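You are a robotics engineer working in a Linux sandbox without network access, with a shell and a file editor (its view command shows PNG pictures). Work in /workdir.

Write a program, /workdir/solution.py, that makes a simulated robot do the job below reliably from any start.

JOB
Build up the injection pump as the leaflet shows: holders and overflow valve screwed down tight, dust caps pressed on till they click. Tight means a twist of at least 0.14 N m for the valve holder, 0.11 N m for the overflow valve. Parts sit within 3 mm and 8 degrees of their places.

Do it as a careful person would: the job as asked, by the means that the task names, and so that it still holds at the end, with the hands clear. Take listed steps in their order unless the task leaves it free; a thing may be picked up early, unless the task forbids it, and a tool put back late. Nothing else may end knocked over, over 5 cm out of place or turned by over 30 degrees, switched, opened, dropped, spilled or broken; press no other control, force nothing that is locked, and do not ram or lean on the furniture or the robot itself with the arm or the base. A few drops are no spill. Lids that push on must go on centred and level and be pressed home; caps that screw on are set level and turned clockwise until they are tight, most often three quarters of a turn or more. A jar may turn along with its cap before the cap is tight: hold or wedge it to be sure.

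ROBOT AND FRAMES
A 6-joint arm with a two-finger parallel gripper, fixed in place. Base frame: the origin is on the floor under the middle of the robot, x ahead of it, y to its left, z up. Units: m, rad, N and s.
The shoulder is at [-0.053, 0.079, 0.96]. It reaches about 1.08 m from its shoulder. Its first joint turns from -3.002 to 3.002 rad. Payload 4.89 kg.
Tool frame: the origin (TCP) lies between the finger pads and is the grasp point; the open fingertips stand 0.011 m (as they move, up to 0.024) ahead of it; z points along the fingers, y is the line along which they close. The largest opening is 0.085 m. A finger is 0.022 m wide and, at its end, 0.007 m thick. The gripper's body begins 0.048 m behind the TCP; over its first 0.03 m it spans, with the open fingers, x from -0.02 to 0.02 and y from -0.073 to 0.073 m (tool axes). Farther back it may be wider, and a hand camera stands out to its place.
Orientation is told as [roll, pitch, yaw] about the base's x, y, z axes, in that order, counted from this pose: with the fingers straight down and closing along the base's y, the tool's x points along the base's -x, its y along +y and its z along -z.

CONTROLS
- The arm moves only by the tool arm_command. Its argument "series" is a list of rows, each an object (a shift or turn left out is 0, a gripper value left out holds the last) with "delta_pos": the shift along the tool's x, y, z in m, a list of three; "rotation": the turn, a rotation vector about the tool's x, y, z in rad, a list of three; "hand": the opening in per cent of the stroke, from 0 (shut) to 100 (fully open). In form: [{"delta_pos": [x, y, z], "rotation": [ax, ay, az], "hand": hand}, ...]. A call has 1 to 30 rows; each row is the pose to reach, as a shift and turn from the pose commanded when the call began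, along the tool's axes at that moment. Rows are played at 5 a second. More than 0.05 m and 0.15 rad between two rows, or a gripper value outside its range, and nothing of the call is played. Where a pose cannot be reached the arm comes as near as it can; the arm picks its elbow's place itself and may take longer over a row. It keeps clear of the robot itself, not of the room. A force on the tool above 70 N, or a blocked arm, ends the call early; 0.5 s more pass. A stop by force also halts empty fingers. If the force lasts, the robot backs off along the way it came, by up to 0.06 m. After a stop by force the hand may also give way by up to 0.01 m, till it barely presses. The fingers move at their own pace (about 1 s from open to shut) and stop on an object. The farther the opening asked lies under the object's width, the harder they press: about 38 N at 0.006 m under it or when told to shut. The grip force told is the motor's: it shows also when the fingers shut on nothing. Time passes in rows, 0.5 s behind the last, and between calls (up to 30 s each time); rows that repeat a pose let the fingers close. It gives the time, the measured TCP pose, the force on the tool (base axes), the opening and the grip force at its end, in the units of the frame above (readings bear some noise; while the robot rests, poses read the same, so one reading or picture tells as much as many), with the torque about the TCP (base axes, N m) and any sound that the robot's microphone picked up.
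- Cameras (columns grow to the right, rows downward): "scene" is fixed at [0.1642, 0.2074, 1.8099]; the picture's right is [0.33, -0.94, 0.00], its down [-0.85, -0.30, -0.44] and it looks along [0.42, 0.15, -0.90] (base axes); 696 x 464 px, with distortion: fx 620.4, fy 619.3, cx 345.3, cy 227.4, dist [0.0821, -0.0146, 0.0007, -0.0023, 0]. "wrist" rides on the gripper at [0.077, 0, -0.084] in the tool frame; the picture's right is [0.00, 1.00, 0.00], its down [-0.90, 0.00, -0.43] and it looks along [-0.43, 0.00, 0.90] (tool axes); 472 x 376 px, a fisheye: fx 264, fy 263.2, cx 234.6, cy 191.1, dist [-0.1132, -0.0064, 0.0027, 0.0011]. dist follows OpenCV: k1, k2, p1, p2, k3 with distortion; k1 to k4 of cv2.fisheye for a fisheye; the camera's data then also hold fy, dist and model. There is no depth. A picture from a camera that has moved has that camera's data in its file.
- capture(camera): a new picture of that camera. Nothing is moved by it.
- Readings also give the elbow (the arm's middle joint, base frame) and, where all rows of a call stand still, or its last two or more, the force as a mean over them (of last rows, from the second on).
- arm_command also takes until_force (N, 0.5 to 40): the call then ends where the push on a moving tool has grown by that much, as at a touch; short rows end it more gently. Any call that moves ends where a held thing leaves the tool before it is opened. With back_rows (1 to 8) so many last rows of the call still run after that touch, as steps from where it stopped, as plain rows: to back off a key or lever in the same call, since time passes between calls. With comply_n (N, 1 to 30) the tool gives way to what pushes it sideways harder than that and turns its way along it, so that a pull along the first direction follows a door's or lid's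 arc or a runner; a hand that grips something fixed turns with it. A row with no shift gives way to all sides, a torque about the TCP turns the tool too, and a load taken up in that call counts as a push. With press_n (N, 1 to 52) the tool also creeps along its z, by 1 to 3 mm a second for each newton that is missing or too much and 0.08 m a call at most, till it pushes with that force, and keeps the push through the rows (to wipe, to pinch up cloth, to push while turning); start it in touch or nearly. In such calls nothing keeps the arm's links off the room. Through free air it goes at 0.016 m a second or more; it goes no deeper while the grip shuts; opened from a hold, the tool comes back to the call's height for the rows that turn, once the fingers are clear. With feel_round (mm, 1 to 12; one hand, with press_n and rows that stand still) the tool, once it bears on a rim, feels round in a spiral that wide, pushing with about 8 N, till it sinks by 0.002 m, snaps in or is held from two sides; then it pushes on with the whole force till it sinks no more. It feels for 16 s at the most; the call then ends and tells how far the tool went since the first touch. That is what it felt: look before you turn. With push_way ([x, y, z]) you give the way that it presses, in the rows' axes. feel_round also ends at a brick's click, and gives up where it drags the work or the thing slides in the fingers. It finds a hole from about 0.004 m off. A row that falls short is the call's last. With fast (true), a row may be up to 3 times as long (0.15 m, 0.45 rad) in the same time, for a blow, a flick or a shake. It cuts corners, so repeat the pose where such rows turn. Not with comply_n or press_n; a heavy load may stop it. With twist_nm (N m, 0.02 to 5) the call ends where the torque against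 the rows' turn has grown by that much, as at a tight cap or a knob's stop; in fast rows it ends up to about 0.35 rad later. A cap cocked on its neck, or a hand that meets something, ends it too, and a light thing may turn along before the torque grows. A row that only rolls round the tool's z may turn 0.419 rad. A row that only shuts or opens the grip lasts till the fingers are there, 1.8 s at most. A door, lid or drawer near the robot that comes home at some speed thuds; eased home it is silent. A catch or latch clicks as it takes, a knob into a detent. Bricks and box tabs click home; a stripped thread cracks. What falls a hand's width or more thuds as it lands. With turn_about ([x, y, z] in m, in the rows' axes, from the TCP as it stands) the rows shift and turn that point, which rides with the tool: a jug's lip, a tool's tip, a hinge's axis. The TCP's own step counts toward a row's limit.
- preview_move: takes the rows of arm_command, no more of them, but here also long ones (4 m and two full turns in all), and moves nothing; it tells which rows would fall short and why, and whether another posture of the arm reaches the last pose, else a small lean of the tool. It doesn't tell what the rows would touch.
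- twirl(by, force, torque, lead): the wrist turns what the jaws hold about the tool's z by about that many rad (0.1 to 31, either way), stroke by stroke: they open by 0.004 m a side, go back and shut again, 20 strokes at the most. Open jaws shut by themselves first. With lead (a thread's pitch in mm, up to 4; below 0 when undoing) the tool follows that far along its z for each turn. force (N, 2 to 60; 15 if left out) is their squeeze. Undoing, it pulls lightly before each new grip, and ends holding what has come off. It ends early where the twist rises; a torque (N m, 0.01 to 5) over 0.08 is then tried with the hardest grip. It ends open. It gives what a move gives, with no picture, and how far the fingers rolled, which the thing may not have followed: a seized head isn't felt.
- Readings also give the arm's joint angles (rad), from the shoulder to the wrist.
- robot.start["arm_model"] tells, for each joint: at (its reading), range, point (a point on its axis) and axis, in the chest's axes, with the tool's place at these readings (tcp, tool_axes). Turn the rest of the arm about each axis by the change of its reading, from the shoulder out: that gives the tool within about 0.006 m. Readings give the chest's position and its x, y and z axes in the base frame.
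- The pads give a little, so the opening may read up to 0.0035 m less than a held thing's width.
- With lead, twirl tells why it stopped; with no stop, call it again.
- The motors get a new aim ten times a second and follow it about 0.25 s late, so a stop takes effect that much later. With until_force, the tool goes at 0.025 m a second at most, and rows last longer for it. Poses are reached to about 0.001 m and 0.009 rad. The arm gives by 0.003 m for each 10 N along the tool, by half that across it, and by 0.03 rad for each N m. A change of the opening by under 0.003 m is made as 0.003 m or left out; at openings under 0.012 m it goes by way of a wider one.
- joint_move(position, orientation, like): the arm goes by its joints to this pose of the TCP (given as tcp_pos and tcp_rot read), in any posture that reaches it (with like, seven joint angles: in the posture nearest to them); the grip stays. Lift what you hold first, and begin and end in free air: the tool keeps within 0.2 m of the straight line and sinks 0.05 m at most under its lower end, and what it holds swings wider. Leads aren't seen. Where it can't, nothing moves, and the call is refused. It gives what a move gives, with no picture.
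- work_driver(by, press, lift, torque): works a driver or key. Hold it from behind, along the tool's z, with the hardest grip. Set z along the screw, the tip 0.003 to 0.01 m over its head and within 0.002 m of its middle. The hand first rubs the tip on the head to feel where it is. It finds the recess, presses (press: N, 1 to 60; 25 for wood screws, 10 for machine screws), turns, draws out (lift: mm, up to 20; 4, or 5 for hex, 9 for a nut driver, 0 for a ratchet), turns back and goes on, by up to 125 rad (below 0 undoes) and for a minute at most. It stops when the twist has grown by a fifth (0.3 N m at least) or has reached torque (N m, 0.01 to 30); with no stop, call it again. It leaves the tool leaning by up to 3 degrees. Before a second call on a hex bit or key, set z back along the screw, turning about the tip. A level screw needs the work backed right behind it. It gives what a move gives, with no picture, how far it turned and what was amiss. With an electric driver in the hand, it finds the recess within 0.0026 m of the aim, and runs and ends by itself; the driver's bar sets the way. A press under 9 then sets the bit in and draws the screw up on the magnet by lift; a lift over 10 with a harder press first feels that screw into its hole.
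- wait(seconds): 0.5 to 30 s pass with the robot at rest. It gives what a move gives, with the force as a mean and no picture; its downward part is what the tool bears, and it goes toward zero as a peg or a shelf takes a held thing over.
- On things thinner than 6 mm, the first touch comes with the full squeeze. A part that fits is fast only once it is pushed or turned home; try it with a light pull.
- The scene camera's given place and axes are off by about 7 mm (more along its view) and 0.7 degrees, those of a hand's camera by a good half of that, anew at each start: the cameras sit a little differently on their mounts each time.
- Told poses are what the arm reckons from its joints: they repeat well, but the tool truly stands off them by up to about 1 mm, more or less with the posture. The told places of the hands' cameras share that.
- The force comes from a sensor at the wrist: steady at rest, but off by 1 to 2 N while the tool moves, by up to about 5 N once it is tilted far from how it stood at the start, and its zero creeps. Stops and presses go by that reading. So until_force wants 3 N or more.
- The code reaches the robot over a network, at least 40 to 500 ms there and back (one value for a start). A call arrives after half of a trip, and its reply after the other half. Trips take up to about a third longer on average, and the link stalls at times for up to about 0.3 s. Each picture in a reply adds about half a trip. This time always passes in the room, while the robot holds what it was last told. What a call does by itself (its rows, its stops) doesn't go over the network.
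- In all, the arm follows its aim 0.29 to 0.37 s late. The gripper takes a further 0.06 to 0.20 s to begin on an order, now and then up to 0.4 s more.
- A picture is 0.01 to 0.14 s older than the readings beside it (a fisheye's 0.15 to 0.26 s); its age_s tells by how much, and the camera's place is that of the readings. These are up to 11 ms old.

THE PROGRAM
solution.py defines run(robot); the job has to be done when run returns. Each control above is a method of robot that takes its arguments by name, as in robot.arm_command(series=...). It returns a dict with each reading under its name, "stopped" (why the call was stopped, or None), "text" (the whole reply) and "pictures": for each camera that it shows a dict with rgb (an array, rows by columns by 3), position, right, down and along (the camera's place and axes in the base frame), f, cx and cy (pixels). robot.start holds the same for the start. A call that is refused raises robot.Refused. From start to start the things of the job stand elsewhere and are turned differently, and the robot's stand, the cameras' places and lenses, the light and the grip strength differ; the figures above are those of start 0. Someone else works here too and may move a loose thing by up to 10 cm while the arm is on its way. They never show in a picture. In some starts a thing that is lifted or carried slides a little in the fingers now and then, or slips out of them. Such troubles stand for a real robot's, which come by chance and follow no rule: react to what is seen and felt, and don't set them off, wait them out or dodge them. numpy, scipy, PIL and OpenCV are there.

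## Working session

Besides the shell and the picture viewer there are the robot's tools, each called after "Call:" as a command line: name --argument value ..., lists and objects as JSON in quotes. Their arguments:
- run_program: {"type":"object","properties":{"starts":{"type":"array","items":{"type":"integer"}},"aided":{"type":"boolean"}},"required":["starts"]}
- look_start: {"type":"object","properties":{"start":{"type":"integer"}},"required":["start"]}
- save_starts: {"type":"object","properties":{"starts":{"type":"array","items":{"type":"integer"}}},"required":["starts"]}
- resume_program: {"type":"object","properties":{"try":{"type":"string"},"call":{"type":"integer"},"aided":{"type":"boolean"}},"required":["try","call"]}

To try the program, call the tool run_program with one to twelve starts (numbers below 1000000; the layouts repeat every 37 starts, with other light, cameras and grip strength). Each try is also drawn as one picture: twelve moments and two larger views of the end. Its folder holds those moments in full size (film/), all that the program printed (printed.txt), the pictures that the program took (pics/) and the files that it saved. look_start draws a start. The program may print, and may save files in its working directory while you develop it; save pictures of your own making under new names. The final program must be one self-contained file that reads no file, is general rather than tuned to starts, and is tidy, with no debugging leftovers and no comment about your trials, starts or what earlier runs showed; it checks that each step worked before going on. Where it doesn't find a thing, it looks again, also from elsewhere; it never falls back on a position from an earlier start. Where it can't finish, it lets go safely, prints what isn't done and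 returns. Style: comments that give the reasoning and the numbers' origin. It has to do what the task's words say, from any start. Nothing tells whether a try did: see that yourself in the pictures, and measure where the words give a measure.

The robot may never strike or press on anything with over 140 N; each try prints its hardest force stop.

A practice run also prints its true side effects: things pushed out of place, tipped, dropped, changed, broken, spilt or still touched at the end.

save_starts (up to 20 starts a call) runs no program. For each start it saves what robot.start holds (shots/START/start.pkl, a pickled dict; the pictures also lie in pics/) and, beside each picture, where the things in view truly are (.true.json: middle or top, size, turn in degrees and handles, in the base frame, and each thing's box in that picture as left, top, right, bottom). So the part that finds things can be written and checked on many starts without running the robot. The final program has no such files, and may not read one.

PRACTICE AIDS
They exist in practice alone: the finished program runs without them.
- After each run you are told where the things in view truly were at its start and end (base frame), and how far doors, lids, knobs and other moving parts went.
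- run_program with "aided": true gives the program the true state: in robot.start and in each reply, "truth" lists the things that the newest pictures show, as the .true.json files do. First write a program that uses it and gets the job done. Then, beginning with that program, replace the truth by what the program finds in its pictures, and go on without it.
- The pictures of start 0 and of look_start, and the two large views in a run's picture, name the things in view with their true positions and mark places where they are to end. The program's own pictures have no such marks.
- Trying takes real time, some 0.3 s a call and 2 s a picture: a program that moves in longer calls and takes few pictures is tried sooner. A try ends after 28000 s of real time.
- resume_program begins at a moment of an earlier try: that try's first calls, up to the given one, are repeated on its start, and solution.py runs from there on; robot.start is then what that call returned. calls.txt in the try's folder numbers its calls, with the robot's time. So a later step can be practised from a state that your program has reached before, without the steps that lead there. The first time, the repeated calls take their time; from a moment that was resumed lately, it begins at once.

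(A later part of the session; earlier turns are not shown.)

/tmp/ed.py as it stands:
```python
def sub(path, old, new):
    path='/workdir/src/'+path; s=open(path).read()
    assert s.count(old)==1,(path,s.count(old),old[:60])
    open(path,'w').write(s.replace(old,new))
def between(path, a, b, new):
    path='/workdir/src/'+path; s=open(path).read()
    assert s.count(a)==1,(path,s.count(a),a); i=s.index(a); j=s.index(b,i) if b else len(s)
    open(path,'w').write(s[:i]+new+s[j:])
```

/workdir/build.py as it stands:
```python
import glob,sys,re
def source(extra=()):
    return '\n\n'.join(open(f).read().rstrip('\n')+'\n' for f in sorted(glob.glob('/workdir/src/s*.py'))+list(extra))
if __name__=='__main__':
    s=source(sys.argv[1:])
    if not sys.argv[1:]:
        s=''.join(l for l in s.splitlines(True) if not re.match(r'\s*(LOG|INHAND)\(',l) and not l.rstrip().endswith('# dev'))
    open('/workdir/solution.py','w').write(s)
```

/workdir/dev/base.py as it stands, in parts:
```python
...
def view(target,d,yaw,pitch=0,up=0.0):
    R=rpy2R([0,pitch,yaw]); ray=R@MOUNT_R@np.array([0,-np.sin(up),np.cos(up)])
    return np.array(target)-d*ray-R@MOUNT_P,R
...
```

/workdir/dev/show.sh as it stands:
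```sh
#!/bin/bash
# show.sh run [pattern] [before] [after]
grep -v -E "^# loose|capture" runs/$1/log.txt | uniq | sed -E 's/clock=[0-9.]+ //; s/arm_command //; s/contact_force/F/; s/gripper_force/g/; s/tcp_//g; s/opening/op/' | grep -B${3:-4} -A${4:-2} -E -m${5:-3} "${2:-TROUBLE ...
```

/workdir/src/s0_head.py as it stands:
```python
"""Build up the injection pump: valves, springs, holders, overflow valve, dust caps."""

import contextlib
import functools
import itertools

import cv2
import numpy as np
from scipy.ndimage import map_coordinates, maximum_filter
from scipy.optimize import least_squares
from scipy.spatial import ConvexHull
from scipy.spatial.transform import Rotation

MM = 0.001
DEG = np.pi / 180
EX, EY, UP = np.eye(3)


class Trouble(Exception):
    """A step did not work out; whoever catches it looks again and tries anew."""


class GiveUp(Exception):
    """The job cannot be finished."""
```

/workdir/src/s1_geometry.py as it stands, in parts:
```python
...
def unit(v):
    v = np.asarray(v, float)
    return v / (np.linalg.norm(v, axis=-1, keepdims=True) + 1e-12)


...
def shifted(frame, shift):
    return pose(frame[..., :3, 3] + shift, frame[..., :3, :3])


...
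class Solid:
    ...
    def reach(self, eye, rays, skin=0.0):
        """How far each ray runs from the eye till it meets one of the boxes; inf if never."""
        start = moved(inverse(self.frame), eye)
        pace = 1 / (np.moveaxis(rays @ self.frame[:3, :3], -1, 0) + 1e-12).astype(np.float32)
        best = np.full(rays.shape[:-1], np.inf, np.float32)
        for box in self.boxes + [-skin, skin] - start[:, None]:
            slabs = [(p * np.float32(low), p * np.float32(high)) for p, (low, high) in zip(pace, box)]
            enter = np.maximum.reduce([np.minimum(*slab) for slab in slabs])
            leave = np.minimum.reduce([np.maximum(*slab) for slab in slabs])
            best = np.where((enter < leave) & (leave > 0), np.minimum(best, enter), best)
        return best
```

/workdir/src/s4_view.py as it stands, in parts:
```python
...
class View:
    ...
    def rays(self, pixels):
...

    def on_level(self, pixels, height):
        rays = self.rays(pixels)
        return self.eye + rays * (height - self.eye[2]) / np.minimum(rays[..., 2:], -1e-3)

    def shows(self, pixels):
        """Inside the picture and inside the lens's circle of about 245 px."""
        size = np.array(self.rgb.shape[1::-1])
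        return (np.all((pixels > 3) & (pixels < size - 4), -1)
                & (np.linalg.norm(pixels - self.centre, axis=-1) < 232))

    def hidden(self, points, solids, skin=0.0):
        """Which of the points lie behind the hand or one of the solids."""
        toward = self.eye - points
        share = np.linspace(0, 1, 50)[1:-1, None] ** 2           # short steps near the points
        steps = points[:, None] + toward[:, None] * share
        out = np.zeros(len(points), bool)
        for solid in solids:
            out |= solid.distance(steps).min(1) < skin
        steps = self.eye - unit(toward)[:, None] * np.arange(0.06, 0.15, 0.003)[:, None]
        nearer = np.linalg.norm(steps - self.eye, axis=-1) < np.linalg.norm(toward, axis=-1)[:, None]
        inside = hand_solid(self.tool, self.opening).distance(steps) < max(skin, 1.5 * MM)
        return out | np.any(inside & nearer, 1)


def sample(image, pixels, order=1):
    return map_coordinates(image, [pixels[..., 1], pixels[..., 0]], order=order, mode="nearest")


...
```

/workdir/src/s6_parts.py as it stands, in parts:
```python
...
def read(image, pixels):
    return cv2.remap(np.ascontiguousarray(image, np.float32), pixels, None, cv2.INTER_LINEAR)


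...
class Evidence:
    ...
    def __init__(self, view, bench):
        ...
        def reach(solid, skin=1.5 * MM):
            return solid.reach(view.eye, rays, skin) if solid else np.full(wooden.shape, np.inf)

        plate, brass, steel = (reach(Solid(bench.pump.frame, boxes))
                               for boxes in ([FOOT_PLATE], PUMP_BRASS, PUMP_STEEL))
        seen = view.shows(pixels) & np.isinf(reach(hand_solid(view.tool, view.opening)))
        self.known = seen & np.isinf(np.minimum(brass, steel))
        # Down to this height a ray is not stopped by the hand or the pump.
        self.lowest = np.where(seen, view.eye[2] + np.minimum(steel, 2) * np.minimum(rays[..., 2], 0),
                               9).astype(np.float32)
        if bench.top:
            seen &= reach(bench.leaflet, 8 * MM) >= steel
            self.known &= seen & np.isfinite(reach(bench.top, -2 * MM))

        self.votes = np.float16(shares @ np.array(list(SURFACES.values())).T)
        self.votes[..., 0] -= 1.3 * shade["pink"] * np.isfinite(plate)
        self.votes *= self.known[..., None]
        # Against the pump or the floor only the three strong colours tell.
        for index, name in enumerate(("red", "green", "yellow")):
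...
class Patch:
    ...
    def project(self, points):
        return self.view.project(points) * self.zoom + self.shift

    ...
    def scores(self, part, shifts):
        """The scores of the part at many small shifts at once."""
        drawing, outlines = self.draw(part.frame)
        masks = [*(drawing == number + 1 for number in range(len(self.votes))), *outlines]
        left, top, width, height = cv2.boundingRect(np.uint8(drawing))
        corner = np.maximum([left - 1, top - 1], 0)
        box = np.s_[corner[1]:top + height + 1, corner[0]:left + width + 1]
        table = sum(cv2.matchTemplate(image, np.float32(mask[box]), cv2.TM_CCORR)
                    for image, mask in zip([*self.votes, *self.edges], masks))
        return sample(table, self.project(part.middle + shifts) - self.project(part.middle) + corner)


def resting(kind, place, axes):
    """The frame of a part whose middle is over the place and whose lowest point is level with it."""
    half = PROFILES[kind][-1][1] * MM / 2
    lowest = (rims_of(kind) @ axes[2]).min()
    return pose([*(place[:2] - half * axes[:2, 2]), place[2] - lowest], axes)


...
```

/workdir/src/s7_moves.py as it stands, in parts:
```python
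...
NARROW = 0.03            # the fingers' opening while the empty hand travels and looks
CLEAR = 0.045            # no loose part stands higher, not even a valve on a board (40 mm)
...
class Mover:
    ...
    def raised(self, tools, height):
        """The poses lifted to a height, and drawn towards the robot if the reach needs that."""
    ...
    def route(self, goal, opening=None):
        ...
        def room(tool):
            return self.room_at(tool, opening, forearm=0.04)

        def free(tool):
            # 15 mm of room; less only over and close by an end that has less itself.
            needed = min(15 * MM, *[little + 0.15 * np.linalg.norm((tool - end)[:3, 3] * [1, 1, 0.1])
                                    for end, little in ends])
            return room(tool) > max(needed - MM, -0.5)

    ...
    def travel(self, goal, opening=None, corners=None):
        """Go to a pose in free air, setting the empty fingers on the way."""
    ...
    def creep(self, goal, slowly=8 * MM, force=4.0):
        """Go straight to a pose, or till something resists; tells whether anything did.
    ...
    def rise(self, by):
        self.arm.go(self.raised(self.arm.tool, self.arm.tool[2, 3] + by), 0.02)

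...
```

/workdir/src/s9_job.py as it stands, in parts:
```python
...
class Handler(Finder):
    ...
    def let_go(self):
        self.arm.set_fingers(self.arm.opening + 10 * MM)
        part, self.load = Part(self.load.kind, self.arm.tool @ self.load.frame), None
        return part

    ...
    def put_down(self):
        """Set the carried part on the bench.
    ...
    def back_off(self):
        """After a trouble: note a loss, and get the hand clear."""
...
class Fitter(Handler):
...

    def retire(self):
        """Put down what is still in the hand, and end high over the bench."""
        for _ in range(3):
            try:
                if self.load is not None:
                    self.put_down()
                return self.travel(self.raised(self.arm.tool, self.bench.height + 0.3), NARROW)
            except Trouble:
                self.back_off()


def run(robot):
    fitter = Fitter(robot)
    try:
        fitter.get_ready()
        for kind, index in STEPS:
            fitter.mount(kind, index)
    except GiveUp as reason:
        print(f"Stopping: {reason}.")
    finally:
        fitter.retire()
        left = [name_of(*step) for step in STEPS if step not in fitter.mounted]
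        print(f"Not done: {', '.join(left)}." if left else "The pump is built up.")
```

```bash
cd /workdir && export OMP_NUM_THREADS=1 OPENBLAS_NUM_THREADS=1 && cat > /tmp/e3.py <<'EOF'
exec(open('/workdir/dev/ed.py').read())
sub('s0_head.py','''"""Build up the injection pump: valves, springs, holders, overflow valve, dust caps."""''',
'''"""Build up the injection pump: valves, springs, holders, overflow valve, dust caps.

The ports leave a part about a millimetre of play, less than the cameras are off as told. So the
hand camera is first calibrated on the pump's own ports, and all else is measured with it:

1. Find the pump, then survey the bench: its edges, the boards, the leaflet, the loose parts.
2. For each step of the leaflet, measure a part in two close-ups, stand it up if it lies, carry it
   to its port, lower it by touch, and screw it down or press it on.
3. Touch its top. The step is done only if the height is right and the torque or the click came;
   otherwise the part is looked for again, fastened again, or taken out and set in anew.
"""''')
sub('s1_geometry.py','''        for box in self.boxes + [-skin, skin] - start[:, None]:
            slabs = [(p * np.float32(low), p * np.float32(high)) for p, (low, high) in zip(pace, box)]''',
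'''        for box in np.float32(self.boxes + [-skin, skin] - start[:, None]):
            slabs = [(p * low, p * high) for p, (low, high) in zip(pace, box)]''')
sub('s4_view.py','''        steps = self.eye - unit(toward)[:, None] * np.arange(0.06, 0.15, 0.003)[:, None]
        nearer = np.linalg.norm(steps - self.eye, axis=-1) < np.linalg.norm(toward, axis=-1)[:, None]
''','''        depths = np.arange(0.06, 0.15, 0.003)                    # at which the fingers can be
        steps = self.eye - unit(toward)[:, None] * depths[:, None]
        nearer = depths < np.linalg.norm(toward, axis=-1)[:, None]
''')
sub('s6_parts.py','''        self.lowest = np.where(seen, view.eye[2] + np.minimum(steel, 2) * np.minimum(rays[..., 2], 0),
                               9).astype(np.float32)
''','''        drop = np.minimum(steel, 2) * np.minimum(rays[..., 2], 0)
        self.lowest = np.float32(np.where(seen, view.eye[2] + drop, 9))
''')
sub('s6_parts.py','''        return sample(table, self.project(part.middle + shifts) - self.project(part.middle) + corner)
''','''        offsets = self.project(part.middle + shifts) - self.project(part.middle)
        return sample(table, corner + offsets)
''')
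sub('s6_parts.py','''"""The frame of a part whose middle is over the place and whose lowest point is level with it."""''',
'''"""The frame of a part with its middle over the place and its lowest point level with it."""''')
sub('s7_moves.py','''            needed = min(15 * MM, *[little + 0.15 * np.linalg.norm((tool - end)[:3, 3] * [1, 1, 0.1])
                                    for end, little in ends])
            return room(tool) > max(needed - MM, -0.5)''','''            needed = min(little + 0.15 * np.linalg.norm((tool - end)[:3, 3] * [1, 1, 0.1])
                         for end, little in ends)
            return room(tool) > np.clip(needed, -0.5, 15 * MM) - MM''')
between('s9_job.py','    def retire(self):','def run(robot)','''    def retire(self):
        """Put down what is still in the hand, and end high over the bench."""
        for attempt in range(4):
            try:
                if self.load is not None and attempt < 2:
                    self.put_down()
                elif self.load is not None:
                    # There is no way to a free spot, so the part is set on what is beneath it.
                    tool = self.arm.tool
                    self.creep(shifted(tool, (self.bench.height - tool[2, 3]) * UP))
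                    self.let_go()
                    self.rise(CLEAR)
                return self.travel(self.raised(self.arm.tool, self.bench.height + 0.3), NARROW)
            except Trouble:
                self.back_off()


''')
EOF
python3 /tmp/e3.py && python3 build.py && awk 'length>100 {print FILENAME": "FNR": "length": "$0}' solution.py; cat > dev/lint.py <<'EOF'
import ast,builtins,symtable,collections,re
src=open('/workdir/solution.py').read(); tree=ast.parse(src)
top=symtable.symtable(src,'s','exec'); G={s.get_name() for s in top.get_symbols() if s.is_assigned() or s.is_imported() or s.is_namespace()}
def walk(t):
    for s in t.get_symbols():
        if s.is_global() and s.is_referenced() and s.get_name() not in G and not hasattr(builtins,s.get_name()): print('undefined',s.get_name(),t.get_name())
    for c in t.get_children(): walk(c)
walk(top)
loads=collections.Counter(n.id for n in ast.walk(tree) if isinstance(n,ast.Name) and isinstance(n.ctx,ast.Load))
print('unused globals',[g for g in G if not loads[g]])
attrs=collections.Counter(n.attr for n in ast.walk(tree) if isinstance(n,ast.Attribute) and isinstance(n.ctx,ast.Load))
print('unused methods',[f.name for c in tree.body if isinstance(c,ast.ClassDef) for f in c.body if isinstance(f,ast.FunctionDef) and not attrs[f.name]])
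print('unused attrs',{n.attr for n in ast.walk(tree) if isinstance(n,ast.Attribute) and isinstance(n.ctx,ast.Store) and not attrs[n.attr]})
defined={n.attr for n in ast.walk(tree) if isinstance(n,ast.Attribute) and isinstance(n.ctx,ast.Store)}|{f.name for f in ast.walk(tree) if isinstance(f,ast.FunctionDef)}
print('unknown self attrs',{n.attr for n in ast.walk(tree) if isinstance(n,ast.Attribute) and isinstance(n.value,ast.Name) and n.value.id=='self' and n.attr not in defined})
for f in ast.walk(tree):
    if isinstance(f,ast.FunctionDef):
        L={n.id for n in ast.walk(f) if isinstance(n,ast.Name) and isinstance(n.ctx,ast.Load)}
        S={n.id for n in ast.walk(f) if isinstance(n,ast.Name) and isinstance(n.ctx,ast.Store)}|{a.arg for a in f.args.args}
        u=S-L-{'_','self'}
        if u: print('unused local',f.name,u)
print(len(src.splitlines()),'lines')
EOF
python3 dev/lint.py
```

```text
unused globals ['ConvexHull', 'run']
unused methods ['on_level']
unused attrs set()
unknown self attrs set()
2080 lines
```

```bash
cd /workdir && export OMP_NUM_THREADS=1 OPENBLAS_NUM_THREADS=1 && cat > /tmp/e4.py <<'EOF'
exec(open('/workdir/dev/ed.py').read())
sub('s0_head.py','from scipy.spatial import ConvexHull\n','')
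between('s4_view.py','    def on_level(','    def shows(','')
EOF
python3 /tmp/e4.py && python3 build.py && python3 dev/lint.py && (timeout 500 python3 dev/t23.py 0 > /tmp/r0.txt 2>&1 & timeout 500 python3 dev/t38.py 013_start6 1 > /tmp/r1.txt 2>&1; wait); cut -c1-200 /tmp/r0.txt /tmp/r1.txt; python3 build.py dev/rec2.py; df -h /workdir | tail -1
```

```text
unused globals ['run']
unused methods []
unused attrs set()
unknown self attrs set()
2075 lines
start1 foot [45. 45. 45. 45.] 9s 
start0 foot [45. 45. 45. 45.] 10s 
start11 foot [ 45.  45.  45. 120.] 12s vD [-147.   76.]->[ -24. -110.] 120
start15 foot [45. 45. 45. 45.] 8s 
start2 foot [ 45.  45.  46. 120.] 20s sP [-185.   -8.]->[ -73. -130.] 120
start4 foot [45. 45. 45. 45.] 9s 
start8 foot [45. 45. 45. 45.] 8s 
013_start62 survey 17 17 14s
013_start62 460 (holder) new holder [564. 210. 753.] [-0.94  0.09 -0.34] 0.92 | old holder [574. 209. 752.] [ 1.   -0.05  0.  ] 1.00
013_start62 636 (holder) new holder [565. 208. 753.] [-0.94  0.07 -0.34] 0.93 | old holder [574. 208. 752.] [1. 0. 0.] 1.00
013_start62 37 inspections
013_start64 survey 17 17 18s
013_start64 266 (holder) new holder [ 560. -249.  754.] [-0.5  -0.86  0.08] 0.83 | old holder [ 566. -239.  753.] [ 0.7   0.71 -0.1 ] 1.00
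013_start64 31 inspections
/dev/vda        252G  2.5G   79G   3% /
```

Call:
run_program --starts '[65,66,67,68,70,72,86,74,75,76,77,81]'

```text
start 65: the program ran to its end; ended at 1961 s after 794 calls; force stops 0; side effects: none; picture: runs/014_start65/film.png
truly, at the start (base frame, m): delivery valve middle [0.643, 0.335, 0.755], turned 69.0 degrees; delivery spring middle [0.736, 0.337, 0.75], turned 152.0 degrees; delivery valve middle [0.653, 0.46, 0.755], turned -97.0 degrees; delivery spring middle [0.61, 0.266, 0.75], turned -8.0 degrees; delivery valve middle [0.665, 0.521, 0.755], turned -156.0 degrees; delivery spring middle [0.64, 0.159, 0.75], turned 72.0 degrees; delivery valve middle [0.715, 0.293, 0.755], turned 41.0 degrees; delivery spring middle [0.74, 0.398, 0.76], turned 32.0 degrees; valve holder middle [0.57, 0.158, 0.752], turned 119.0 degrees; dust cap middle [0.68, 0.178, 0.749], turned 108.0 degrees; valve holder middle [0.726, 0.133, 0.752], turned -20.0 degrees; dust cap middle [0.65, 0.232, 0.749], turned -112.0 degrees; valve holder middle [0.545, 0.049, 0.752], turned 39.0 degrees; dust cap middle [0.529, -0.169, 0.749], turned -22.0 degrees; valve holder middle [0.667, -0.09, 0.762], turned -104.0 degrees; dust cap middle [0.675, 0.126, 0.749], turned -156.0 degrees
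truly, at the end (base frame, m): valve holder middle [0.842, 0.272, 0.87], turned 51.0 degrees; dust cap middle [0.83, 0.226, 0.889], turned 124.0 degrees; valve holder middle [0.807, 0.132, 0.87], turned -103.0 degrees; dust cap middle [0.819, 0.179, 0.889], turned -118.0 degrees; valve holder middle [0.83, 0.226, 0.87], turned 80.0 degrees; dust cap middle [0.807, 0.132, 0.889], turned 16.0 degrees; valve holder middle [0.819, 0.179, 0.87], turned -180.0 degrees; dust cap middle [0.842, 0.272, 0.889], turned -136.0 degrees; overflow valve middle [0.795, 0.084, 0.866], turned -49.0 degrees; leaflet middle [1.021, 0.028, 0.873], turned -121.0 degrees; parts board middle [0.619, -0.023, 0.748], turned -104.0 degrees
delivery valve 3: the arm did not get to its goal (stopped in row 13: the held thing left the tool; the commanded pose is now the measured one)
delivery valve 4: the delivery valve slipped out of the fingers
delivery valve 4: the arm did not get to its goal (stopped in row 4: the held thing left the tool; the commanded pose is now the measured one)
The pump is built up.
real 2243 cpu 97 rss 280

start 66: the program ran to its end; ended at 2036 s after 693 calls; force stops 0; side effects: none; picture: runs/014_start66/film.png
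truly, at the start (base frame, m): delivery valve middle [0.566, 0.294, 0.755], turned 76.0 degrees; delivery valve middle [0.702, 0.184, 0.755], turned -65.0 degrees; delivery spring middle [0.718, 0.337, 0.75], turned -77.0 degrees; delivery valve middle [0.64, 0.441, 0.755], turned 115.0 degrees; delivery spring middle [0.57, 0.145, 0.75], turned 45.0 degrees; delivery valve middle [0.623, 0.128, 0.755], turned -180.0 degrees; delivery spring middle [0.839, 0.568, 0.76], turned -162.0 degrees; valve holder middle [0.667, 0.296, 0.752], turned 124.0 degrees; dust cap middle [0.734, -0.1, 0.749], turned -61.0 degrees; valve holder middle [0.588, 0.222, 0.752], turned -149.0 degrees; dust cap middle [0.675, -0.198, 0.749], turned -175.0 degrees; valve holder middle [0.546, -0.164, 0.762], turned -127.0 degrees; dust cap middle [0.69, 0.238, 0.749], turned 80.0 degrees; valve holder middle [0.513, 0.11, 0.752], turned -84.0 degrees; dust cap middle [0.518, -0.207, 0.758], turned -43.0 degrees; overflow valve middle [0.464, -0.177, 0.749], turned 8.0 degrees
truly, at the end (base frame, m): valve holder middle [0.796, 0.265, 0.87], turned -114.0 degrees; dust cap middle [0.796, 0.265, 0.889], turned -16.0 degrees; valve holder middle [0.788, 0.218, 0.87], turned -160.0 degrees; dust cap middle [0.78, 0.17, 0.889], turned -132.0 degrees; valve holder middle [0.772, 0.123, 0.87], turned -107.0 degrees; dust cap middle [0.788, 0.218, 0.889], turned 97.0 degrees; valve holder middle [0.78, 0.17, 0.87], turned -65.0 degrees; dust cap middle [0.772, 0.123, 0.889], turned 11.0 degrees; overflow valve middle [0.764, 0.074, 0.866], turned -50.0 degrees; leaflet middle [0.977, 0.153, 0.873], turned -110.0 degrees; parts board middle [0.57, -0.088, 0.748], turned -104.0 degrees
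delivery valve 3: the arm did not get to its goal (stopped in row 8: the held thing left the tool; the commanded pose is now the measured one)
spring 3: the arm did not get to its goal (stopped in row 12: the held thing left the tool; the commanded pose is now the measured one)
The pump is built up.
real 2192 cpu 87 rss 270

start 67: the program ran to its end; ended at 1784 s after 686 calls; force stops 0; side effects: none; picture: runs/014_start67/film.png
truly, at the start (base frame, m): delivery valve middle [0.563, 0.605, 0.765], turned -159.0 degrees; delivery spring middle [0.559, 0.338, 0.75], turned 32.0 degrees; delivery valve middle [0.528, 0.683, 0.755], turned -180.0 degrees; delivery spring middle [0.617, 0.488, 0.76], turned -110.0 degrees; delivery valve middle [0.617, 0.379, 0.755], turned 152.0 degrees; delivery spring middle [0.563, 0.696, 0.75], turned 71.0 degrees; delivery valve middle [0.759, 0.66, 0.755], turned -175.0 degrees; delivery spring middle [0.541, 0.487, 0.76], turned -178.0 degrees; valve holder middle [0.622, 0.185, 0.752], turned 174.0 degrees; dust cap middle [0.59, 0.178, 0.749], turned -162.0 degrees; valve holder middle [0.458, 0.149, 0.752], turned -154.0 degrees; dust cap middle [0.6, 0.293, 0.749], turned 67.0 degrees; valve holder middle [0.543, -0.109, 0.762], turned 4.0 degrees; dust cap middle [0.484, 0.021, 0.749], turned -141.0 degrees; valve holder middle [0.573, -0.162, 0.752], turned 20.0 degrees; dust cap middle [0.56, 0.038, 0.758], turned -125.0 degrees
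truly, at the end (base frame, m): valve holder middle [0.709, 0.375, 0.87], turned 145.0 degrees; dust cap middle [0.709, 0.375, 0.889], turned -132.0 degrees; valve holder middle [0.709, 0.327, 0.87], turned -149.0 degrees; dust cap middle [0.709, 0.327, 0.889], turned 79.0 degrees; valve holder middle [0.71, 0.279, 0.87], turned 120.0 degrees; dust cap middle [0.711, 0.231, 0.889], turned -107.0 degrees; valve holder middle [0.711, 0.231, 0.87], turned -40.0 degrees; dust cap middle [0.71, 0.279, 0.889], turned -87.0 degrees; overflow valve middle [0.711, 0.181, 0.866], turned 16.0 degrees; leaflet middle [0.954, 0.351, 0.873], turned -74.0 degrees; parts board middle [0.594, -0.003, 0.748], turned -87.0 degrees
valve holder 1: the arm did not get to its goal (stopped in row 7: the held thing left the tool; the commanded pose is now the measured one)
valve holder 4: the valve holder slipped out of the fingers
The pump is built up.
real 2051 cpu 80 rss 273

start 68: the program ran to its end; ended at 1767 s after 618 calls; force stops 0; side effects: none; picture: runs/014_start68/film.png
truly, at the start (base frame, m): delivery valve middle [0.478, 0.463, 0.765], turned 165.0 degrees; delivery spring middle [0.468, 0.374, 0.75], turned 140.0 degrees; delivery valve middle [0.365, 0.524, 0.765], turned 150.0 degrees; delivery spring middle [0.534, 0.676, 0.75], turned 23.0 degrees; delivery valve middle [0.56, 0.591, 0.755], turned -129.0 degrees; delivery spring middle [0.447, 0.285, 0.75], turned -55.0 degrees; delivery valve middle [0.323, 0.609, 0.755], turned 126.0 degrees; delivery spring middle [0.308, 0.442, 0.75], turned -172.0 degrees; valve holder middle [0.571, 0.311, 0.752], turned 152.0 degrees; dust cap middle [0.713, 0.176, 0.749], turned -152.0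 degrees; valve holder middle [0.818, 0.007, 0.752], turned -176.0 degrees; dust cap middle [0.84, 0.157, 0.749], turned -126.0 degrees; valve holder middle [0.829, -0.049, 0.752], turned -168.0 degrees; dust cap middle [0.787, 0.204, 0.749], turned -113.0 degrees; valve holder middle [0.536, 0.222, 0.752], turned -144.0 degrees; dust cap middle [0.551, 0.063, 0.749], turned 136.0 degrees
truly, at the end (base frame, m): valve holder middle [0.604, 0.421, 0.87], turned -139.0 degrees; dust cap middle [0.604, 0.421, 0.889], turned -121.0 degrees; valve holder middle [0.656, 0.341, 0.87], turned -146.0 degrees; dust cap middle [0.656, 0.341, 0.889], turned -97.0 degrees; valve holder middle [0.682, 0.3, 0.87], turned 113.0 degrees; dust cap middle [0.63, 0.381, 0.889], turned -79.0 degrees; valve holder middle [0.63, 0.381, 0.87], turned -142.0 degrees; dust cap middle [0.682, 0.3, 0.889], turned 176.0 degrees; overflow valve middle [0.709, 0.258, 0.866], turned -158.0 degrees; leaflet middle [0.852, 0.493, 0.873], turned -70.0 degrees; parts board middle [0.666, 0.057, 0.748], turned -57.0 degrees
overflow valve: the overflow valve slipped out of the fingers
overflow valve: a overflow valve is no longer where it was
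The pump is built up.
real 1960 cpu 87 rss 272

start 70: the program ran to its end; ended at 1224 s after 636 calls; force stops 0; side effects: none; picture: runs/014_start70/film.png
truly, at the start (base frame, m): delivery valve middle [0.621, 0.49, 0.755], turned 24.0 degrees; delivery spring middle [0.603, 0.402, 0.75], turned 68.0 degrees; delivery valve middle [0.597, 0.733, 0.765], turned -177.0 degrees; delivery spring middle [0.631, 0.537, 0.75], turned 150.0 degrees; delivery valve middle [0.779, 0.271, 0.755], turned -63.0 degrees; delivery spring middle [0.627, 0.426, 0.75], turned 16.0 degrees; delivery valve middle [0.545, 0.43, 0.755], turned 138.0 degrees; delivery spring middle [0.471, 0.582, 0.75], turned -73.0 degrees; valve holder middle [0.688, 0.514, 0.76], turned -141.0 degrees; dust cap middle [0.86, 0.221, 0.749], turned 147.0 degrees; valve holder middle [0.779, 0.098, 0.753], turned -99.0 degrees; dust cap middle [0.682, 0.114, 0.758], turned -23.0 degrees; valve holder middle [0.571, 0.2, 0.752], turned -24.0 degrees; dust cap middle [0.883, 0.281, 0.749], turned 136.0 degrees; valve holder middle [0.553, 0.284, 0.752], turned 89.0 degrees; dust cap middle [0.609, 0.327, 0.749], turned -43.0 degrees
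truly, at the end (base frame, m): delivery valve middle [0.762, 0.468, 0.853], turned 27.0 degrees; delivery spring middle [0.603, 0.402, 0.75], turned 68.0 degrees; delivery valve middle [0.774, 0.422, 0.853], turned 169.0 degrees; delivery spring middle [0.631, 0.537, 0.75], turned 150.0 degrees; delivery valve middle [0.791, 0.276, 0.747], turned -57.0 degrees; delivery spring middle [0.627, 0.426, 0.75], turned 16.0 degrees; delivery valve middle [0.752, 0.515, 0.853], turned 144.0 degrees; delivery spring middle [0.471, 0.582, 0.75], turned -73.0 degrees; valve holder middle [0.688, 0.514, 0.76], turned -141.0 degrees; dust cap middle [0.86, 0.221, 0.749], turned 147.0 degrees; valve holder middle [0.779, 0.098, 0.753], turned -99.0 degrees; dust cap middle [0.682, 0.114, 0.758], turned -23.0 degrees; valve holder middle [0.571, 0.2, 0.752], turned -24.0 degrees; dust cap middle [0.883, 0.281, 0.749], turned 136.0 degrees; valve holder middle [0.553, 0.284, 0.752], turned 89.0 degrees; dust cap middle [0.609, 0.327, 0.749], turned -43.0 degrees
delivery valve 1: the delivery valve slipped out of the fingers
delivery valve 4: there is no room to take a delivery valve
Stopping: too many attempts went wrong with the delivery valve 4.
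Not done: delivery valve 4, spring 1, spring 2, spring 3, spring 4, valve holder 1, valve holder 2, valve holder 3, valve holder 4, overflow valve, dust cap 1, dust cap 2, dust cap 3, dust cap 4.
real 1439 cpu 305 rss 276

start 72: the program ran to its end; ended at 1808 s after 655 calls; force stops 0; side effects: none; picture: runs/014_start72/film.png
truly, at the start (base frame, m): delivery valve middle [0.805, 0.164, 0.755], turned 117.0 degrees; delivery spring middle [0.736, 0.022, 0.75], turned 26.0 degrees; delivery valve middle [0.688, 0.321, 0.755], turned -81.0 degrees; delivery spring middle [0.853, 0.307, 0.76], turned -87.0 degrees; delivery valve middle [0.762, 0.446, 0.755], turned 43.0 degrees; delivery spring middle [0.663, 0.129, 0.75], turned 29.0 degrees; delivery valve middle [0.681, 0.005, 0.755], turned 177.0 degrees; delivery spring middle [0.786, 0.085, 0.75], turned -90.0 degrees; valve holder middle [0.716, -0.148, 0.762], turned 91.0 degrees; dust cap middle [0.601, -0.05, 0.749], turned -171.0 degrees; valve holder middle [0.619, -0.206, 0.762], turned 60.0 degrees; dust cap middle [0.879, -0.215, 0.749], turned -45.0 degrees; valve holder middle [0.565, -0.204, 0.752], turned 179.0 degrees; dust cap middle [0.812, -0.145, 0.749], turned 84.0 degrees; valve holder middle [0.718, 0.098, 0.752], turned 27.0 degrees; dust cap middle [0.811, -0.236, 0.749], turned 51.0 degrees
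truly, at the end (base frame, m): valve holder middle [0.857, -0.01, 0.87], turned 53.0 degrees; dust cap middle [0.88, 0.083, 0.889], turned -150.0 degrees; valve holder middle [0.88, 0.083, 0.87], turned -38.0 degrees; dust cap middle [0.869, 0.037, 0.889], turned -12.0 degrees; valve holder middle [0.869, 0.037, 0.87], turned 130.0 degrees; dust cap middle [0.892, 0.13, 0.889], turned 109.0 degrees; valve holder middle [0.892, 0.13, 0.87], turned 5.0 degrees; dust cap middle [0.857, -0.01, 0.889], turned 80.0 degrees; overflow valve middle [0.845, -0.058, 0.866], turned -94.0 degrees; leaflet middle [1.11, -0.127, 0.873], turned -98.0 degrees; parts board middle [0.669, -0.165, 0.748], turned -104.0 degrees; parts board middle [0.882, 0.328, 0.749], turned -128.0 degrees
The pump is built up.
real 2051 cpu 89 rss 280

start 86: the program ran to its end; ended at 1821 s after 593 calls; force stops 0; side effects: none; picture: runs/014_start86/film.png
truly, at the start (base frame, m): delivery valve middle [0.542, 0.676, 0.755], turned -74.0 degrees; delivery spring middle [0.558, 0.301, 0.75], turned -138.0 degrees; delivery valve middle [0.648, 0.692, 0.755], turned 37.0 degrees; delivery spring middle [0.515, 0.346, 0.75], turned -46.0 degrees; delivery valve middle [0.577, 0.362, 0.755], turned 31.0 degrees; delivery spring middle [0.779, 0.455, 0.75], turned 173.0 degrees; delivery valve middle [0.735, 0.511, 0.755], turned -12.0 degrees; delivery spring middle [0.709, 0.592, 0.75], turned -114.0 degrees; valve holder middle [0.619, 0.287, 0.752], turned 38.0 degrees; dust cap middle [0.507, 0.247, 0.749], turned -8.0 degrees; valve holder middle [0.67, 0.304, 0.76], turned -32.0 degrees; dust cap middle [0.516, -0.068, 0.758], turned -47.0 degrees; valve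 holder middle [0.623, -0.034, 0.762], turned -144.0 degrees; dust cap middle [0.742, -0.065, 0.749], turned -4.0 degrees; valve holder middle [0.617, 0.188, 0.752], turned -57.0 degrees; dust cap middle [0.455, 0.035, 0.749], turned 29.0 degrees
truly, at the end (base frame, m): valve holder middle [0.732, 0.303, 0.87], turned -46.0 degrees; dust cap middle [0.732, 0.303, 0.889], turned 1.0 degrees; valve holder middle [0.735, 0.351, 0.87], turned 174.0 degrees; dust cap middle [0.725, 0.207, 0.889], turned 1.0 degrees; valve holder middle [0.725, 0.207, 0.87], turned -159.0 degrees; dust cap middle [0.735, 0.351, 0.889], turned 38.0 degrees; valve holder middle [0.729, 0.255, 0.87], turned -172.0 degrees; dust cap middle [0.729, 0.255, 0.889], turned 65.0 degrees; overflow valve middle [0.722, 0.157, 0.866], turned 113.0 degrees; leaflet middle [0.99, 0.152, 0.873], turned -104.0 degrees; parts board middle [0.567, 0.022, 0.748], turned -94.0 degrees
The pump is built up.
real 1964 cpu 78 rss 273

start 74: the program ran to its end; ended at 1767 s after 673 calls; force stops 0; side effects: none; picture: runs/014_start74/film.png
truly, at the start (base frame, m): delivery valve middle [0.566, 0.436, 0.755], turned -146.0 degrees; delivery spring middle [0.571, 0.67, 0.745], turned -114.0 degrees; delivery valve middle [0.521, 0.557, 0.755], turned 92.0 degrees; delivery spring middle [0.671, 0.691, 0.76], turned -153.0 degrees; delivery valve middle [0.637, 0.475, 0.755], turned 159.0 degrees; delivery spring middle [0.576, 0.566, 0.76], turned 36.0 degrees; delivery valve middle [0.589, 0.315, 0.755], turned 49.0 degrees; delivery spring middle [0.59, 0.469, 0.75], turned 141.0 degrees; valve holder middle [0.519, 0.391, 0.752], turned 103.0 degrees; dust cap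 middle [0.547, 0.486, 0.749], turned 30.0 degrees; valve holder middle [0.599, 0.367, 0.752], turned -37.0 degrees; valve holder middle [0.566, 0.167, 0.762], turned 153.0 degrees; dust cap middle [0.68, 0.129, 0.748], turned -103.0 degrees; valve holder middle [0.508, 0.102, 0.752], turned 116.0 degrees; dust cap middle [0.561, -0.071, 0.758], turned 0.0 degrees; overflow valve middle [0.502, -0.09, 0.749], turned -72.0 degrees
truly, at the end (base frame, m): valve holder middle [0.742, 0.38, 0.87], turned 92.0 degrees; dust cap middle [0.742, 0.38, 0.889], turned 29.0 degrees; valve holder middle [0.743, 0.428, 0.87], turned -167.0 degrees; dust cap middle [0.743, 0.428, 0.889], turned 36.0 degrees; valve holder middle [0.741, 0.332, 0.87], turned 19.0 degrees; dust cap middle [0.74, 0.284, 0.889], turned -67.0 degrees; valve holder middle [0.74, 0.284, 0.87], turned -18.0 degrees; dust cap middle [0.741, 0.332, 0.889], turned 41.0 degrees; overflow valve middle [0.738, 0.234, 0.866], turned -41.0 degrees; leaflet middle [0.94, 0.327, 0.873], turned -88.0 degrees; parts board middle [0.586, 0.04, 0.748], turned -102.0 degrees
The pump is built up.
real 1881 cpu 72 rss 274

start 75: the program ran to its end; ended at 2259 s after 752 calls; force stops 0; side effects: none; picture: runs/014_start75/film.png
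truly, at the start (base frame, m): delivery valve middle [0.513, 0.804, 0.755], turned -114.0 degrees; delivery spring middle [0.57, 0.407, 0.75], turned 125.0 degrees; delivery valve middle [0.531, 0.294, 0.755], turned 89.0 degrees; delivery spring middle [0.466, 0.582, 0.76], turned -81.0 degrees; delivery valve middle [0.61, 0.259, 0.755], turned -119.0 degrees; delivery spring middle [0.665, 0.72, 0.75], turned -119.0 degrees; delivery valve middle [0.512, 0.354, 0.755], turned 51.0 degrees; delivery spring middle [0.669, 0.633, 0.75], turned 41.0 degrees; valve holder middle [0.521, 0.24, 0.752], turned 107.0 degrees; dust cap middle [0.475, 0.183, 0.748], turned 97.0 degrees; valve holder middle [0.576, 0.319, 0.752], turned 25.0 degrees; dust cap middle [0.64, 0.176, 0.748], turned 99.0 degrees; valve holder middle [0.669, 0.032, 0.752], turned 32.0 degrees; dust cap middle [0.554, -0.074, 0.748], turned 12.0 degrees; valve holder middle [0.571, 0.021, 0.762], turned 22.0 degrees; dust cap middle [0.765, -0.121, 0.749], turned -35.0 degrees
truly, at the end (base frame, m): valve holder middle [0.688, 0.373, 0.87], turned -27.0 degrees; dust cap middle [0.692, 0.325, 0.889], turned 145.0 degrees; valve holder middle [0.685, 0.421, 0.87], turned -23.0 degrees; dust cap middle [0.688, 0.373, 0.889], turned 114.0 degrees; valve holder middle [0.692, 0.325, 0.87], turned -12.0 degrees; dust cap middle [0.695, 0.277, 0.889], turned 168.0 degrees; valve holder middle [0.695, 0.277, 0.87], turned 87.0 degrees; dust cap middle [0.685, 0.421, 0.889], turned 14.0 degrees; overflow valve middle [0.699, 0.227, 0.866], turned -19.0 degrees; leaflet middle [0.922, 0.43, 0.873], turned -73.0 degrees; parts board middle [0.565, 0.071, 0.748], turned -86.0 degrees
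The pump is built up.
real 2415 cpu 81 rss 274

start 76: the program ran to its end; ended at 1620 s after 626 calls; force stops 0; side effects: none; picture: runs/014_start76/film.png
truly, at the start (base frame, m): delivery valve middle [0.576, -0.235, 0.755], turned -151.0 degrees; delivery spring middle [0.713, -0.149, 0.75], turned -162.0 degrees; delivery valve middle [0.635, -0.234, 0.755], turned -63.0 degrees; delivery spring middle [0.602, 0.126, 0.75], turned 30.0 degrees; delivery valve middle [0.545, -0.278, 0.755], turned 18.0 degrees; delivery spring middle [0.606, -0.285, 0.75], turned -64.0 degrees; delivery valve middle [0.731, -0.102, 0.755], turned 123.0 degrees; valve holder middle [0.664, -0.3, 0.76], turned -34.0 degrees; dust cap middle [0.583, -0.405, 0.749], turned 35.0 degrees; valve holder middle [0.715, -0.635, 0.752], turned -90.0 degrees; dust cap middle [0.555, -0.599, 0.758], turned 46.0 degrees; valve holder middle [0.683, -0.514, 0.752], turned 75.0 degrees; dust cap middle [0.554, -0.366, 0.749], turned 47.0 degrees; valve holder middle [0.52, -0.456, 0.753], turned -162.0 degrees; dust cap middle [0.522, -0.725, 0.758], turned -86.0 degrees; overflow valve middle [0.629, -0.772, 0.749], turned -176.0 degrees
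truly, at the end (base frame, m): valve holder middle [0.724, -0.263, 0.87], turned 40.0 degrees; dust cap middle [0.724, -0.263, 0.889], turned 65.0 degrees; valve holder middle [0.725, -0.407, 0.87], turned -148.0 degrees; dust cap middle [0.725, -0.359, 0.889], turned 78.0 degrees; valve holder middle [0.725, -0.311, 0.87], turned 55.0 degrees; dust cap middle [0.725, -0.311, 0.889], turned 87.0 degrees; valve holder middle [0.725, -0.359, 0.87], turned 35.0 degrees; dust cap middle [0.725, -0.407, 0.889], turned -59.0 degrees; overflow valve middle [0.725, -0.457, 0.866], turned 46.0 degrees; leaflet middle [0.998, -0.258, 0.873], turned -85.0 degrees; parts board middle [0.581, -0.603, 0.748], turned -90.0 degrees
The pump is built up.
real 1818 cpu 76 rss 272

start 77: the program ran to its end; ended at 2014 s after 735 calls; force stops 0; side effects: none; picture: runs/014_start77/film.png
truly, at the start (base frame, m): delivery valve middle [0.771, 0.596, 0.755], turned -172.0 degrees; delivery spring middle [0.533, 0.645, 0.76], turned -123.0 degrees; delivery valve middle [0.664, 0.744, 0.755], turned 144.0 degrees; delivery spring middle [0.716, 0.552, 0.75], turned 78.0 degrees; delivery valve middle [0.565, 0.599, 0.765], turned -2.0 degrees; delivery spring middle [0.507, 0.461, 0.76], turned -126.0 degrees; delivery valve middle [0.516, 0.344, 0.755], turned -125.0 degrees; delivery spring middle [0.524, 0.305, 0.75], turned -115.0 degrees; valve holder middle [0.6, 0.332, 0.752], turned 67.0 degrees; dust cap middle [0.539, 0.253, 0.749], turned 7.0 degrees; valve holder middle [0.468, 0.075, 0.752], turned 9.0 degrees; dust cap middle [0.594, 0.202, 0.749], turned -67.0 degrees; valve holder middle [0.642, 0.222, 0.752], turned -163.0 degrees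; dust cap middle [0.716, 0.01, 0.749], turned 151.0 degrees; valve holder middle [0.608, -0.125, 0.752], turned -114.0 degrees; dust cap middle [0.535, -0.165, 0.749], turned -49.0 degrees
truly, at the end (base frame, m): valve holder middle [0.717, 0.338, 0.87], turned -29.0 degrees; dust cap middle [0.717, 0.338, 0.889], turned 20.0 degrees; valve holder middle [0.718, 0.29, 0.87], turned 135.0 degrees; dust cap middle [0.716, 0.386, 0.889], turned -36.0 degrees; valve holder middle [0.716, 0.386, 0.87], turned -118.0 degrees; dust cap middle [0.718, 0.29, 0.889], turned -170.0 degrees; valve holder middle [0.719, 0.242, 0.87], turned -97.0 degrees; dust cap middle [0.719, 0.242, 0.889], turned -165.0 degrees; overflow valve middle [0.721, 0.192, 0.866], turned -146.0 degrees; leaflet middle [0.948, 0.359, 0.873], turned -96.0 degrees; parts board middle [0.579, 0.042, 0.748], turned -89.0 degrees
overflow valve: the overflow valve slipped out of the fingers
The pump is built up.
real 2219 cpu 99 rss 280

start 81: the program ran to its end; ended at 1666 s after 575 calls; force stops 0; side effects: none; picture: runs/014_start81/film.png
truly, at the start (base frame, m): delivery valve middle [0.653, -0.534, 0.755], turned -10.0 degrees; delivery spring middle [0.497, -0.425, 0.75], turned 130.0 degrees; delivery valve middle [0.391, -0.516, 0.755], turned 144.0 degrees; delivery spring middle [0.395, -0.572, 0.75], turned -41.0 degrees; delivery valve middle [0.771, -0.495, 0.755], turned -24.0 degrees; delivery spring middle [0.518, -0.501, 0.75], turned -86.0 degrees; delivery valve middle [0.36, -0.637, 0.763], turned -150.0 degrees; delivery spring middle [0.338, -0.476, 0.75], turned -126.0 degrees; valve holder middle [0.06, -0.753, 0.752], turned 47.0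 degrees; dust cap middle [0.449, -0.473, 0.749], turned -49.0 degrees; valve holder middle [0.475, -0.55, 0.753], turned -6.0 degrees; dust cap middle [0.248, -0.835, 0.749], turned -95.0 degrees; valve holder middle [0.142, -0.71, 0.762], turned 175.0 degrees; dust cap middle [0.145, -0.644, 0.758], turned -74.0 degrees; valve holder middle [0.209, -0.567, 0.762], turned -9.0 degrees; dust cap middle [0.3, -0.713, 0.749], turned -50.0 degrees
truly, at the end (base frame, m): valve holder middle [0.431, -0.666, 0.87], turned -158.0 degrees; dust cap middle [0.514, -0.616, 0.889], turned -43.0 degrees; valve holder middle [0.555, -0.592, 0.87], turned -149.0 degrees; dust cap middle [0.472, -0.641, 0.889], turned -60.0 degrees; valve holder middle [0.472, -0.641, 0.87], turned 100.0 degrees; dust cap middle [0.431, -0.666, 0.889], turned -45.0 degrees; valve holder middle [0.514, -0.616, 0.87], turned -147.0 degrees; dust cap middle [0.555, -0.592, 0.889], turned -85.0 degrees; overflow valve middle [0.388, -0.691, 0.866], turned -43.0 degrees; leaflet middle [0.601, -0.785, 0.873], turned -141.0 degrees; parts board middle [0.188, -0.642, 0.748], turned -149.0 degrees
The pump is built up.
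real 1787 cpu 75 rss 272
```

```bash
cd /workdir && export OMP_NUM_THREADS=1 OPENBLAS_NUM_THREADS=1; grep -E "^# (inspected|grip|TROUBLE|MOUNTED|put|has_moved)" runs/014_start70/log.txt | uniq | head -50 | cut -c1-170; bash dev/show.sh 014_start70 "slipped" 12 4 1; python3 dev/stats.py 014; python3 dev/slips.py 014 | cut -c1-220
```

```text
# inspected valve [0.7791 0.2705 0.7545] tilt 0
# grip valve 8.8 [ 0.5    0.    -0.866] [ 0.3044  0.3967 -0.866 ] 14.8 26.8 [-0.1576 -0.2053  0.9659]
# has_moved valve known 1.00 here 1.10 max 1.10 [0. 0. 0.]
# TROUBLE the delivery valve slipped out of the fingers
# inspected valve [0.5454 0.4293 0.7545] tilt 0
# grip valve 0.0 True [ 0.  0. -1.] 6.6 18.6 [0. 0. 1.]
# has_moved valve known 1.00 here 0.82 max 0.82 [0. 0. 0.]
# MOUNTED valve 0 clock 172.6
# inspected valve [0.6213 0.4903 0.7545] tilt 0
# grip valve 0.0 True [ 0.  0. -1.] 6.6 18.6 [0. 0. 1.]
# has_moved valve known 1.00 here 0.83 max 0.83 [-0.5 -0.5  0. ]
# MOUNTED valve 1 clock 219.2
# inspected valve [0.5969 0.7324 0.7642] tilt 0
# grip valve 0.4 True [ 0.  0. -1.] 6.6 18.6 [0. 0. 1.]
# has_moved valve known 1.00 here 0.68 max 0.68 [0.  0.5 0. ]
# MOUNTED valve 2 clock 270.1
# inspected valve [0.788  0.277  0.7509] tilt 76
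# TROUBLE there is no room to take a delivery valve
# inspected valve [0.7893 0.2768 0.7476] tilt 90
# TROUBLE there is no room to take a delivery valve
# inspected valve [0.7882 0.2771 0.751 ] tilt 76
# TROUBLE there is no room to take a delivery valve
# inspected valve [0.7887 0.2774 0.7474] tilt 90
# TROUBLE there is no room to take a delivery valve
# inspected valve [0.7901 0.2756 0.7474] tilt 90
# TROUBLE there is no room to take a delivery valve
# inspected valve [0.788  0.2772 0.7506] tilt 78
# TROUBLE there is no room to take a delivery valve
# inspected valve [0.7888 0.2775 0.7474] tilt 90
# TROUBLE there is no room to take a delivery valve
# inspected valve [0.788  0.2774 0.7502] tilt 80
# TROUBLE there is no room to take a delivery valve
# inspected valve [0.7906 0.2788 0.7468] tilt 90
# TROUBLE there is no room to take a delivery valve
# inspected valve [0.7894 0.2781 0.7474] tilt 90
# TROUBLE there is no room to take a delivery valve
# inspected valve [0.7906 0.2786 0.7464] tilt 90
# TROUBLE there is no room to take a delivery valve
# inspected valve [0.7894 0.278  0.7475] tilt 90
# TROUBLE there is no room to take a delivery valve
# inspected valve [0.7894 0.2781 0.7469] tilt 90
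# TROUBLE there is no room to take a delivery valve
# inspected valve [0.7893 0.278  0.7475] tilt 90
# TROUBLE there is no room to take a delivery valve
# inspected valve [0.7896 0.278  0.7466] tilt 90
# TROUBLE there is no room to take a delivery valve
# inspected valve [0.7901 0.2785 0.7464] tilt 90
# TROUBLE there is no room to take a delivery valve
# inspected valve [0.7897 0.277  0.7474] tilt 90
# TROUBLE there is no room to take a delivery valve
40 [111] [(7, 30.0)] -> pos=[0.8601, 0.2374, 0.8492] rot=[-0.002, 0.004, -0.389] F=[-0.3, 0.1, 0.6] op=0.0304 g=0.1
41 [112] [(3, None)] -> pos=[0.8621, 0.2372, 0.8137] rot=[0.004, -0.005, -0.389] F=[-0.5, -0.1, 0.0] op=0.0304 g=0.0
43 [116] [(5, 30.0)] -> pos=[0.8172, 0.1975, 0.8498] rot=[0.243, -0.098, -0.407] F=[-0.5, -0.6, 0.3] op=0.0304 g=0.1
44 [116] [(3, None)] -> pos=[0.8173, 0.1974, 0.8027] rot=[0.241, -0.096, -0.407] F=[-0.1, -1.0, 0.2] op=0.0304 g=0.0
# inspected valve [0.7791 0.2705 0.7545] tilt 0
# grip valve 8.8 [ 0.5    0.    -0.866] [ 0.3044  0.3967 -0.866 ] 14.8 26.8 [-0.1576 -0.2053  0.9659]
46 [235] [(18, 26.8)] -> pos=[0.7607, 0.2466, 0.8498] rot=[0.005, 0.524, -2.218] F=[-0.4, -2.3, 0.4] op=0.0264 g=0.0
47 [236] [(3, None)] -> pos=[0.7613, 0.2465, 0.8138] rot=[0.005, 0.523, -2.227] F=[-1.2, -2.1, 0.4] op=0.0264 g=0.0
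# has_moved valve known 1.00 here 1.10 max 1.10 [0. 0. 0.]
49 [240] [(22, None), 5.0] -> pos=[0.7687, 0.2579, 0.7662] rot=[-0.005, 0.524, -2.225] F=[-0.9, -1.6, 0.6] op=0.0264 g=0.1
50 [243] [(1, 8.8)] -> pos=[0.7688, 0.2577, 0.7666] rot=[-0.005, 0.524, -2.225] F=[-0.7, -1.5, 0.6] op=0.0148 g=24.1
51 [244] [(3, None)] -> stopped=stopped in row 3: the held thing left the tool; the commanded pose is now the measured one pos=[0.7628, 0.2503, 0.8016] rot=[-0.004, 0.525, -2.
# TROUBLE the delivery valve slipped out of the fingers
52 [245] [(3, None)] -> pos=[0.7622, 0.2501, 0.8515] rot=[-0.003, 0.524, -2.225] F=[-0.6, -2.1, 0.5] op=0.0075 g=0.0
53 [246] [(6, 30.0)] -> pos=[0.747, 0.2018, 0.944] rot=[-0.001, 0.003, -1.963] F=[-0.2, 0.1, -0.1] op=0.0296 g=0.0
55 [249] [(5, 30.0)] -> pos=[0.68, 0.3107, 0.8965] rot=[-0.002, 0.0, -1.569] F=[0.0, 0.0, -0.3] op=0.0296 g=0.1
57 [254] [(4, 30.0)] -> pos=[0.5732, 0.3655, 0.8489] rot=[0.0, 0.0, -1.18] F=[0.0, -0.1, 0.1] op=0.0296 g=0.0
014_start65 100 TROUBLE the arm did not get to its goal (stopped in row 13: the held thing left the tool; the commanded pose
014_start65 197 TROUBLE the delivery valve slipped out of the fingers
014_start65 311 TROUBLE the arm did not get to its goal (stopped in row 4: the held thing left the tool; the commanded pose 
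014_start66 103 TROUBLE the arm did not get to its goal (stopped in row 8: the held thing left the tool; the commanded pose 
014_start66 243 TROUBLE the arm did not get to its goal (stopped in row 12: the held thing left the tool; the commanded pose
014_start67 295 TROUBLE the arm did not get to its goal (stopped in row 7: the held thing left the tool; the commanded pose 
014_start67 476 TROUBLE the valve holder slipped out of the fingers
014_start68 423 TROUBLE the overflow valve slipped out of the fingers
014_start68 438 TROUBLE a overflow valve is no longer where it was
014_start70 51 TROUBLE the delivery valve slipped out of the fingers
014_start70 129 TROUBLE there is no room to take a delivery valve
014_start77 484 TROUBLE the overflow valve slipped out of the fingers
014_start77 644 gripper_force=0.1 heard=thud
('click',) 44 [22. 22. 22. 32. 32.]
('insert', 'cap', '0') 46 [-0.8 -0.3  0.   2.  14.4]
('insert', 'cap', '3') 3 [-0.2 -0.2 -0.2  6.4  8.1]
('insert', 'cap', '6') 1 [1.6 1.6 1.6 1.6 1.6]
('insert', 'holder', '0') 44 [-2.7 -1.9 -1.2 -0.   1.8]
('insert', 'holder', '3') 2 [-3.7 -3.6 -3.4 -3.2 -3.1]
('insert', 'overflow', '0') 11 [-2.2 -2.  -1.2  1.3  2. ]
('insert', 'overflow', '3') 1 [-2.8 -2.8 -2.8 -2.8 -2.8]
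('insert', 'spring', '0') 44 [-1.  -0.2  0.1  0.4  1.4]
('insert', 'valve', '0') 47 [-0.7 -0.3  0.   0.3  3.5]
('put',) 108 [-1.4 -0.7  0.2  1.   3.7]
('top-want', 'cap') 91 [-4.3 -0.2  0.3  1.3  7.4]
('top-want', 'holder') 45 [-18.1  -0.1   0.1   0.2   0.3]
('top-want', 'overflow') 11 [-0.1  0.   0.1  0.2  0.3]
('top-want', 'spring') 44 [-0.2 -0.1  0.1  0.2  0.3]
('top-want', 'valve') 49 [-9.9 -0.2  0.   0.2  0.4]
014_start65 100 valve mount from [-210 -227   15] hand [  24 -109   90] found [(array([ -5, -97,   7]), 90)] front -270 calls 6 stopped in row 13
014_start65 197 valve side from [ -11 -109    7] hand [ -14 -104   61] found [(array([ -11, -110,    7]), 90)] front -270 calls 5 stopped in row 3
014_start65 311 valve side from [ -11 -110    6] hand [ -12 -108   74] found [(array([-24, -81,  15]), 0)] front -270 calls 6 stopped in row 4
014_start66 103 valve mount from [ -65 -230   15] hand [  13 -121   91] found [(array([ -59, -188,    7]), 90)] front -270 calls 6 stopped in row 8
014_start66 243 spring side from [-378   -5   20] hand [-207  -94   76] found [(array([-269,  -36,   15]), 90)] front -270 calls 6 stopped in row 12
014_start67 295 holder mount from [  11 -169   23] hand [ -71 -111   83] found [(array([ -82, -139,   12]), 90)] front -270 calls 6 stopped in row 7
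014_start67 476 holder mount from [313  10  23] hand [312  10  73] found [(array([332, -24,  11]), 90)] front -270 calls 5 stopped in row 3
014_start68 423 overflow side from [ 365 -255    9] hand [ 352 -244   62] found [(array([ 359, -249,    9]), 90)] front -270 calls 5 stopped in row 3
014_start70 51 valve side from [172 -31  15] hand [188 -52  62] found [(array([167, -19,   8]), 90)] front -270 calls 5 stopped in row 3
014_start77 484 overflow mount from [348  30  19] hand [349  30  75] found [(array([381,  48,   9]), 90)] front -270 calls 5 stopped in row 3
```

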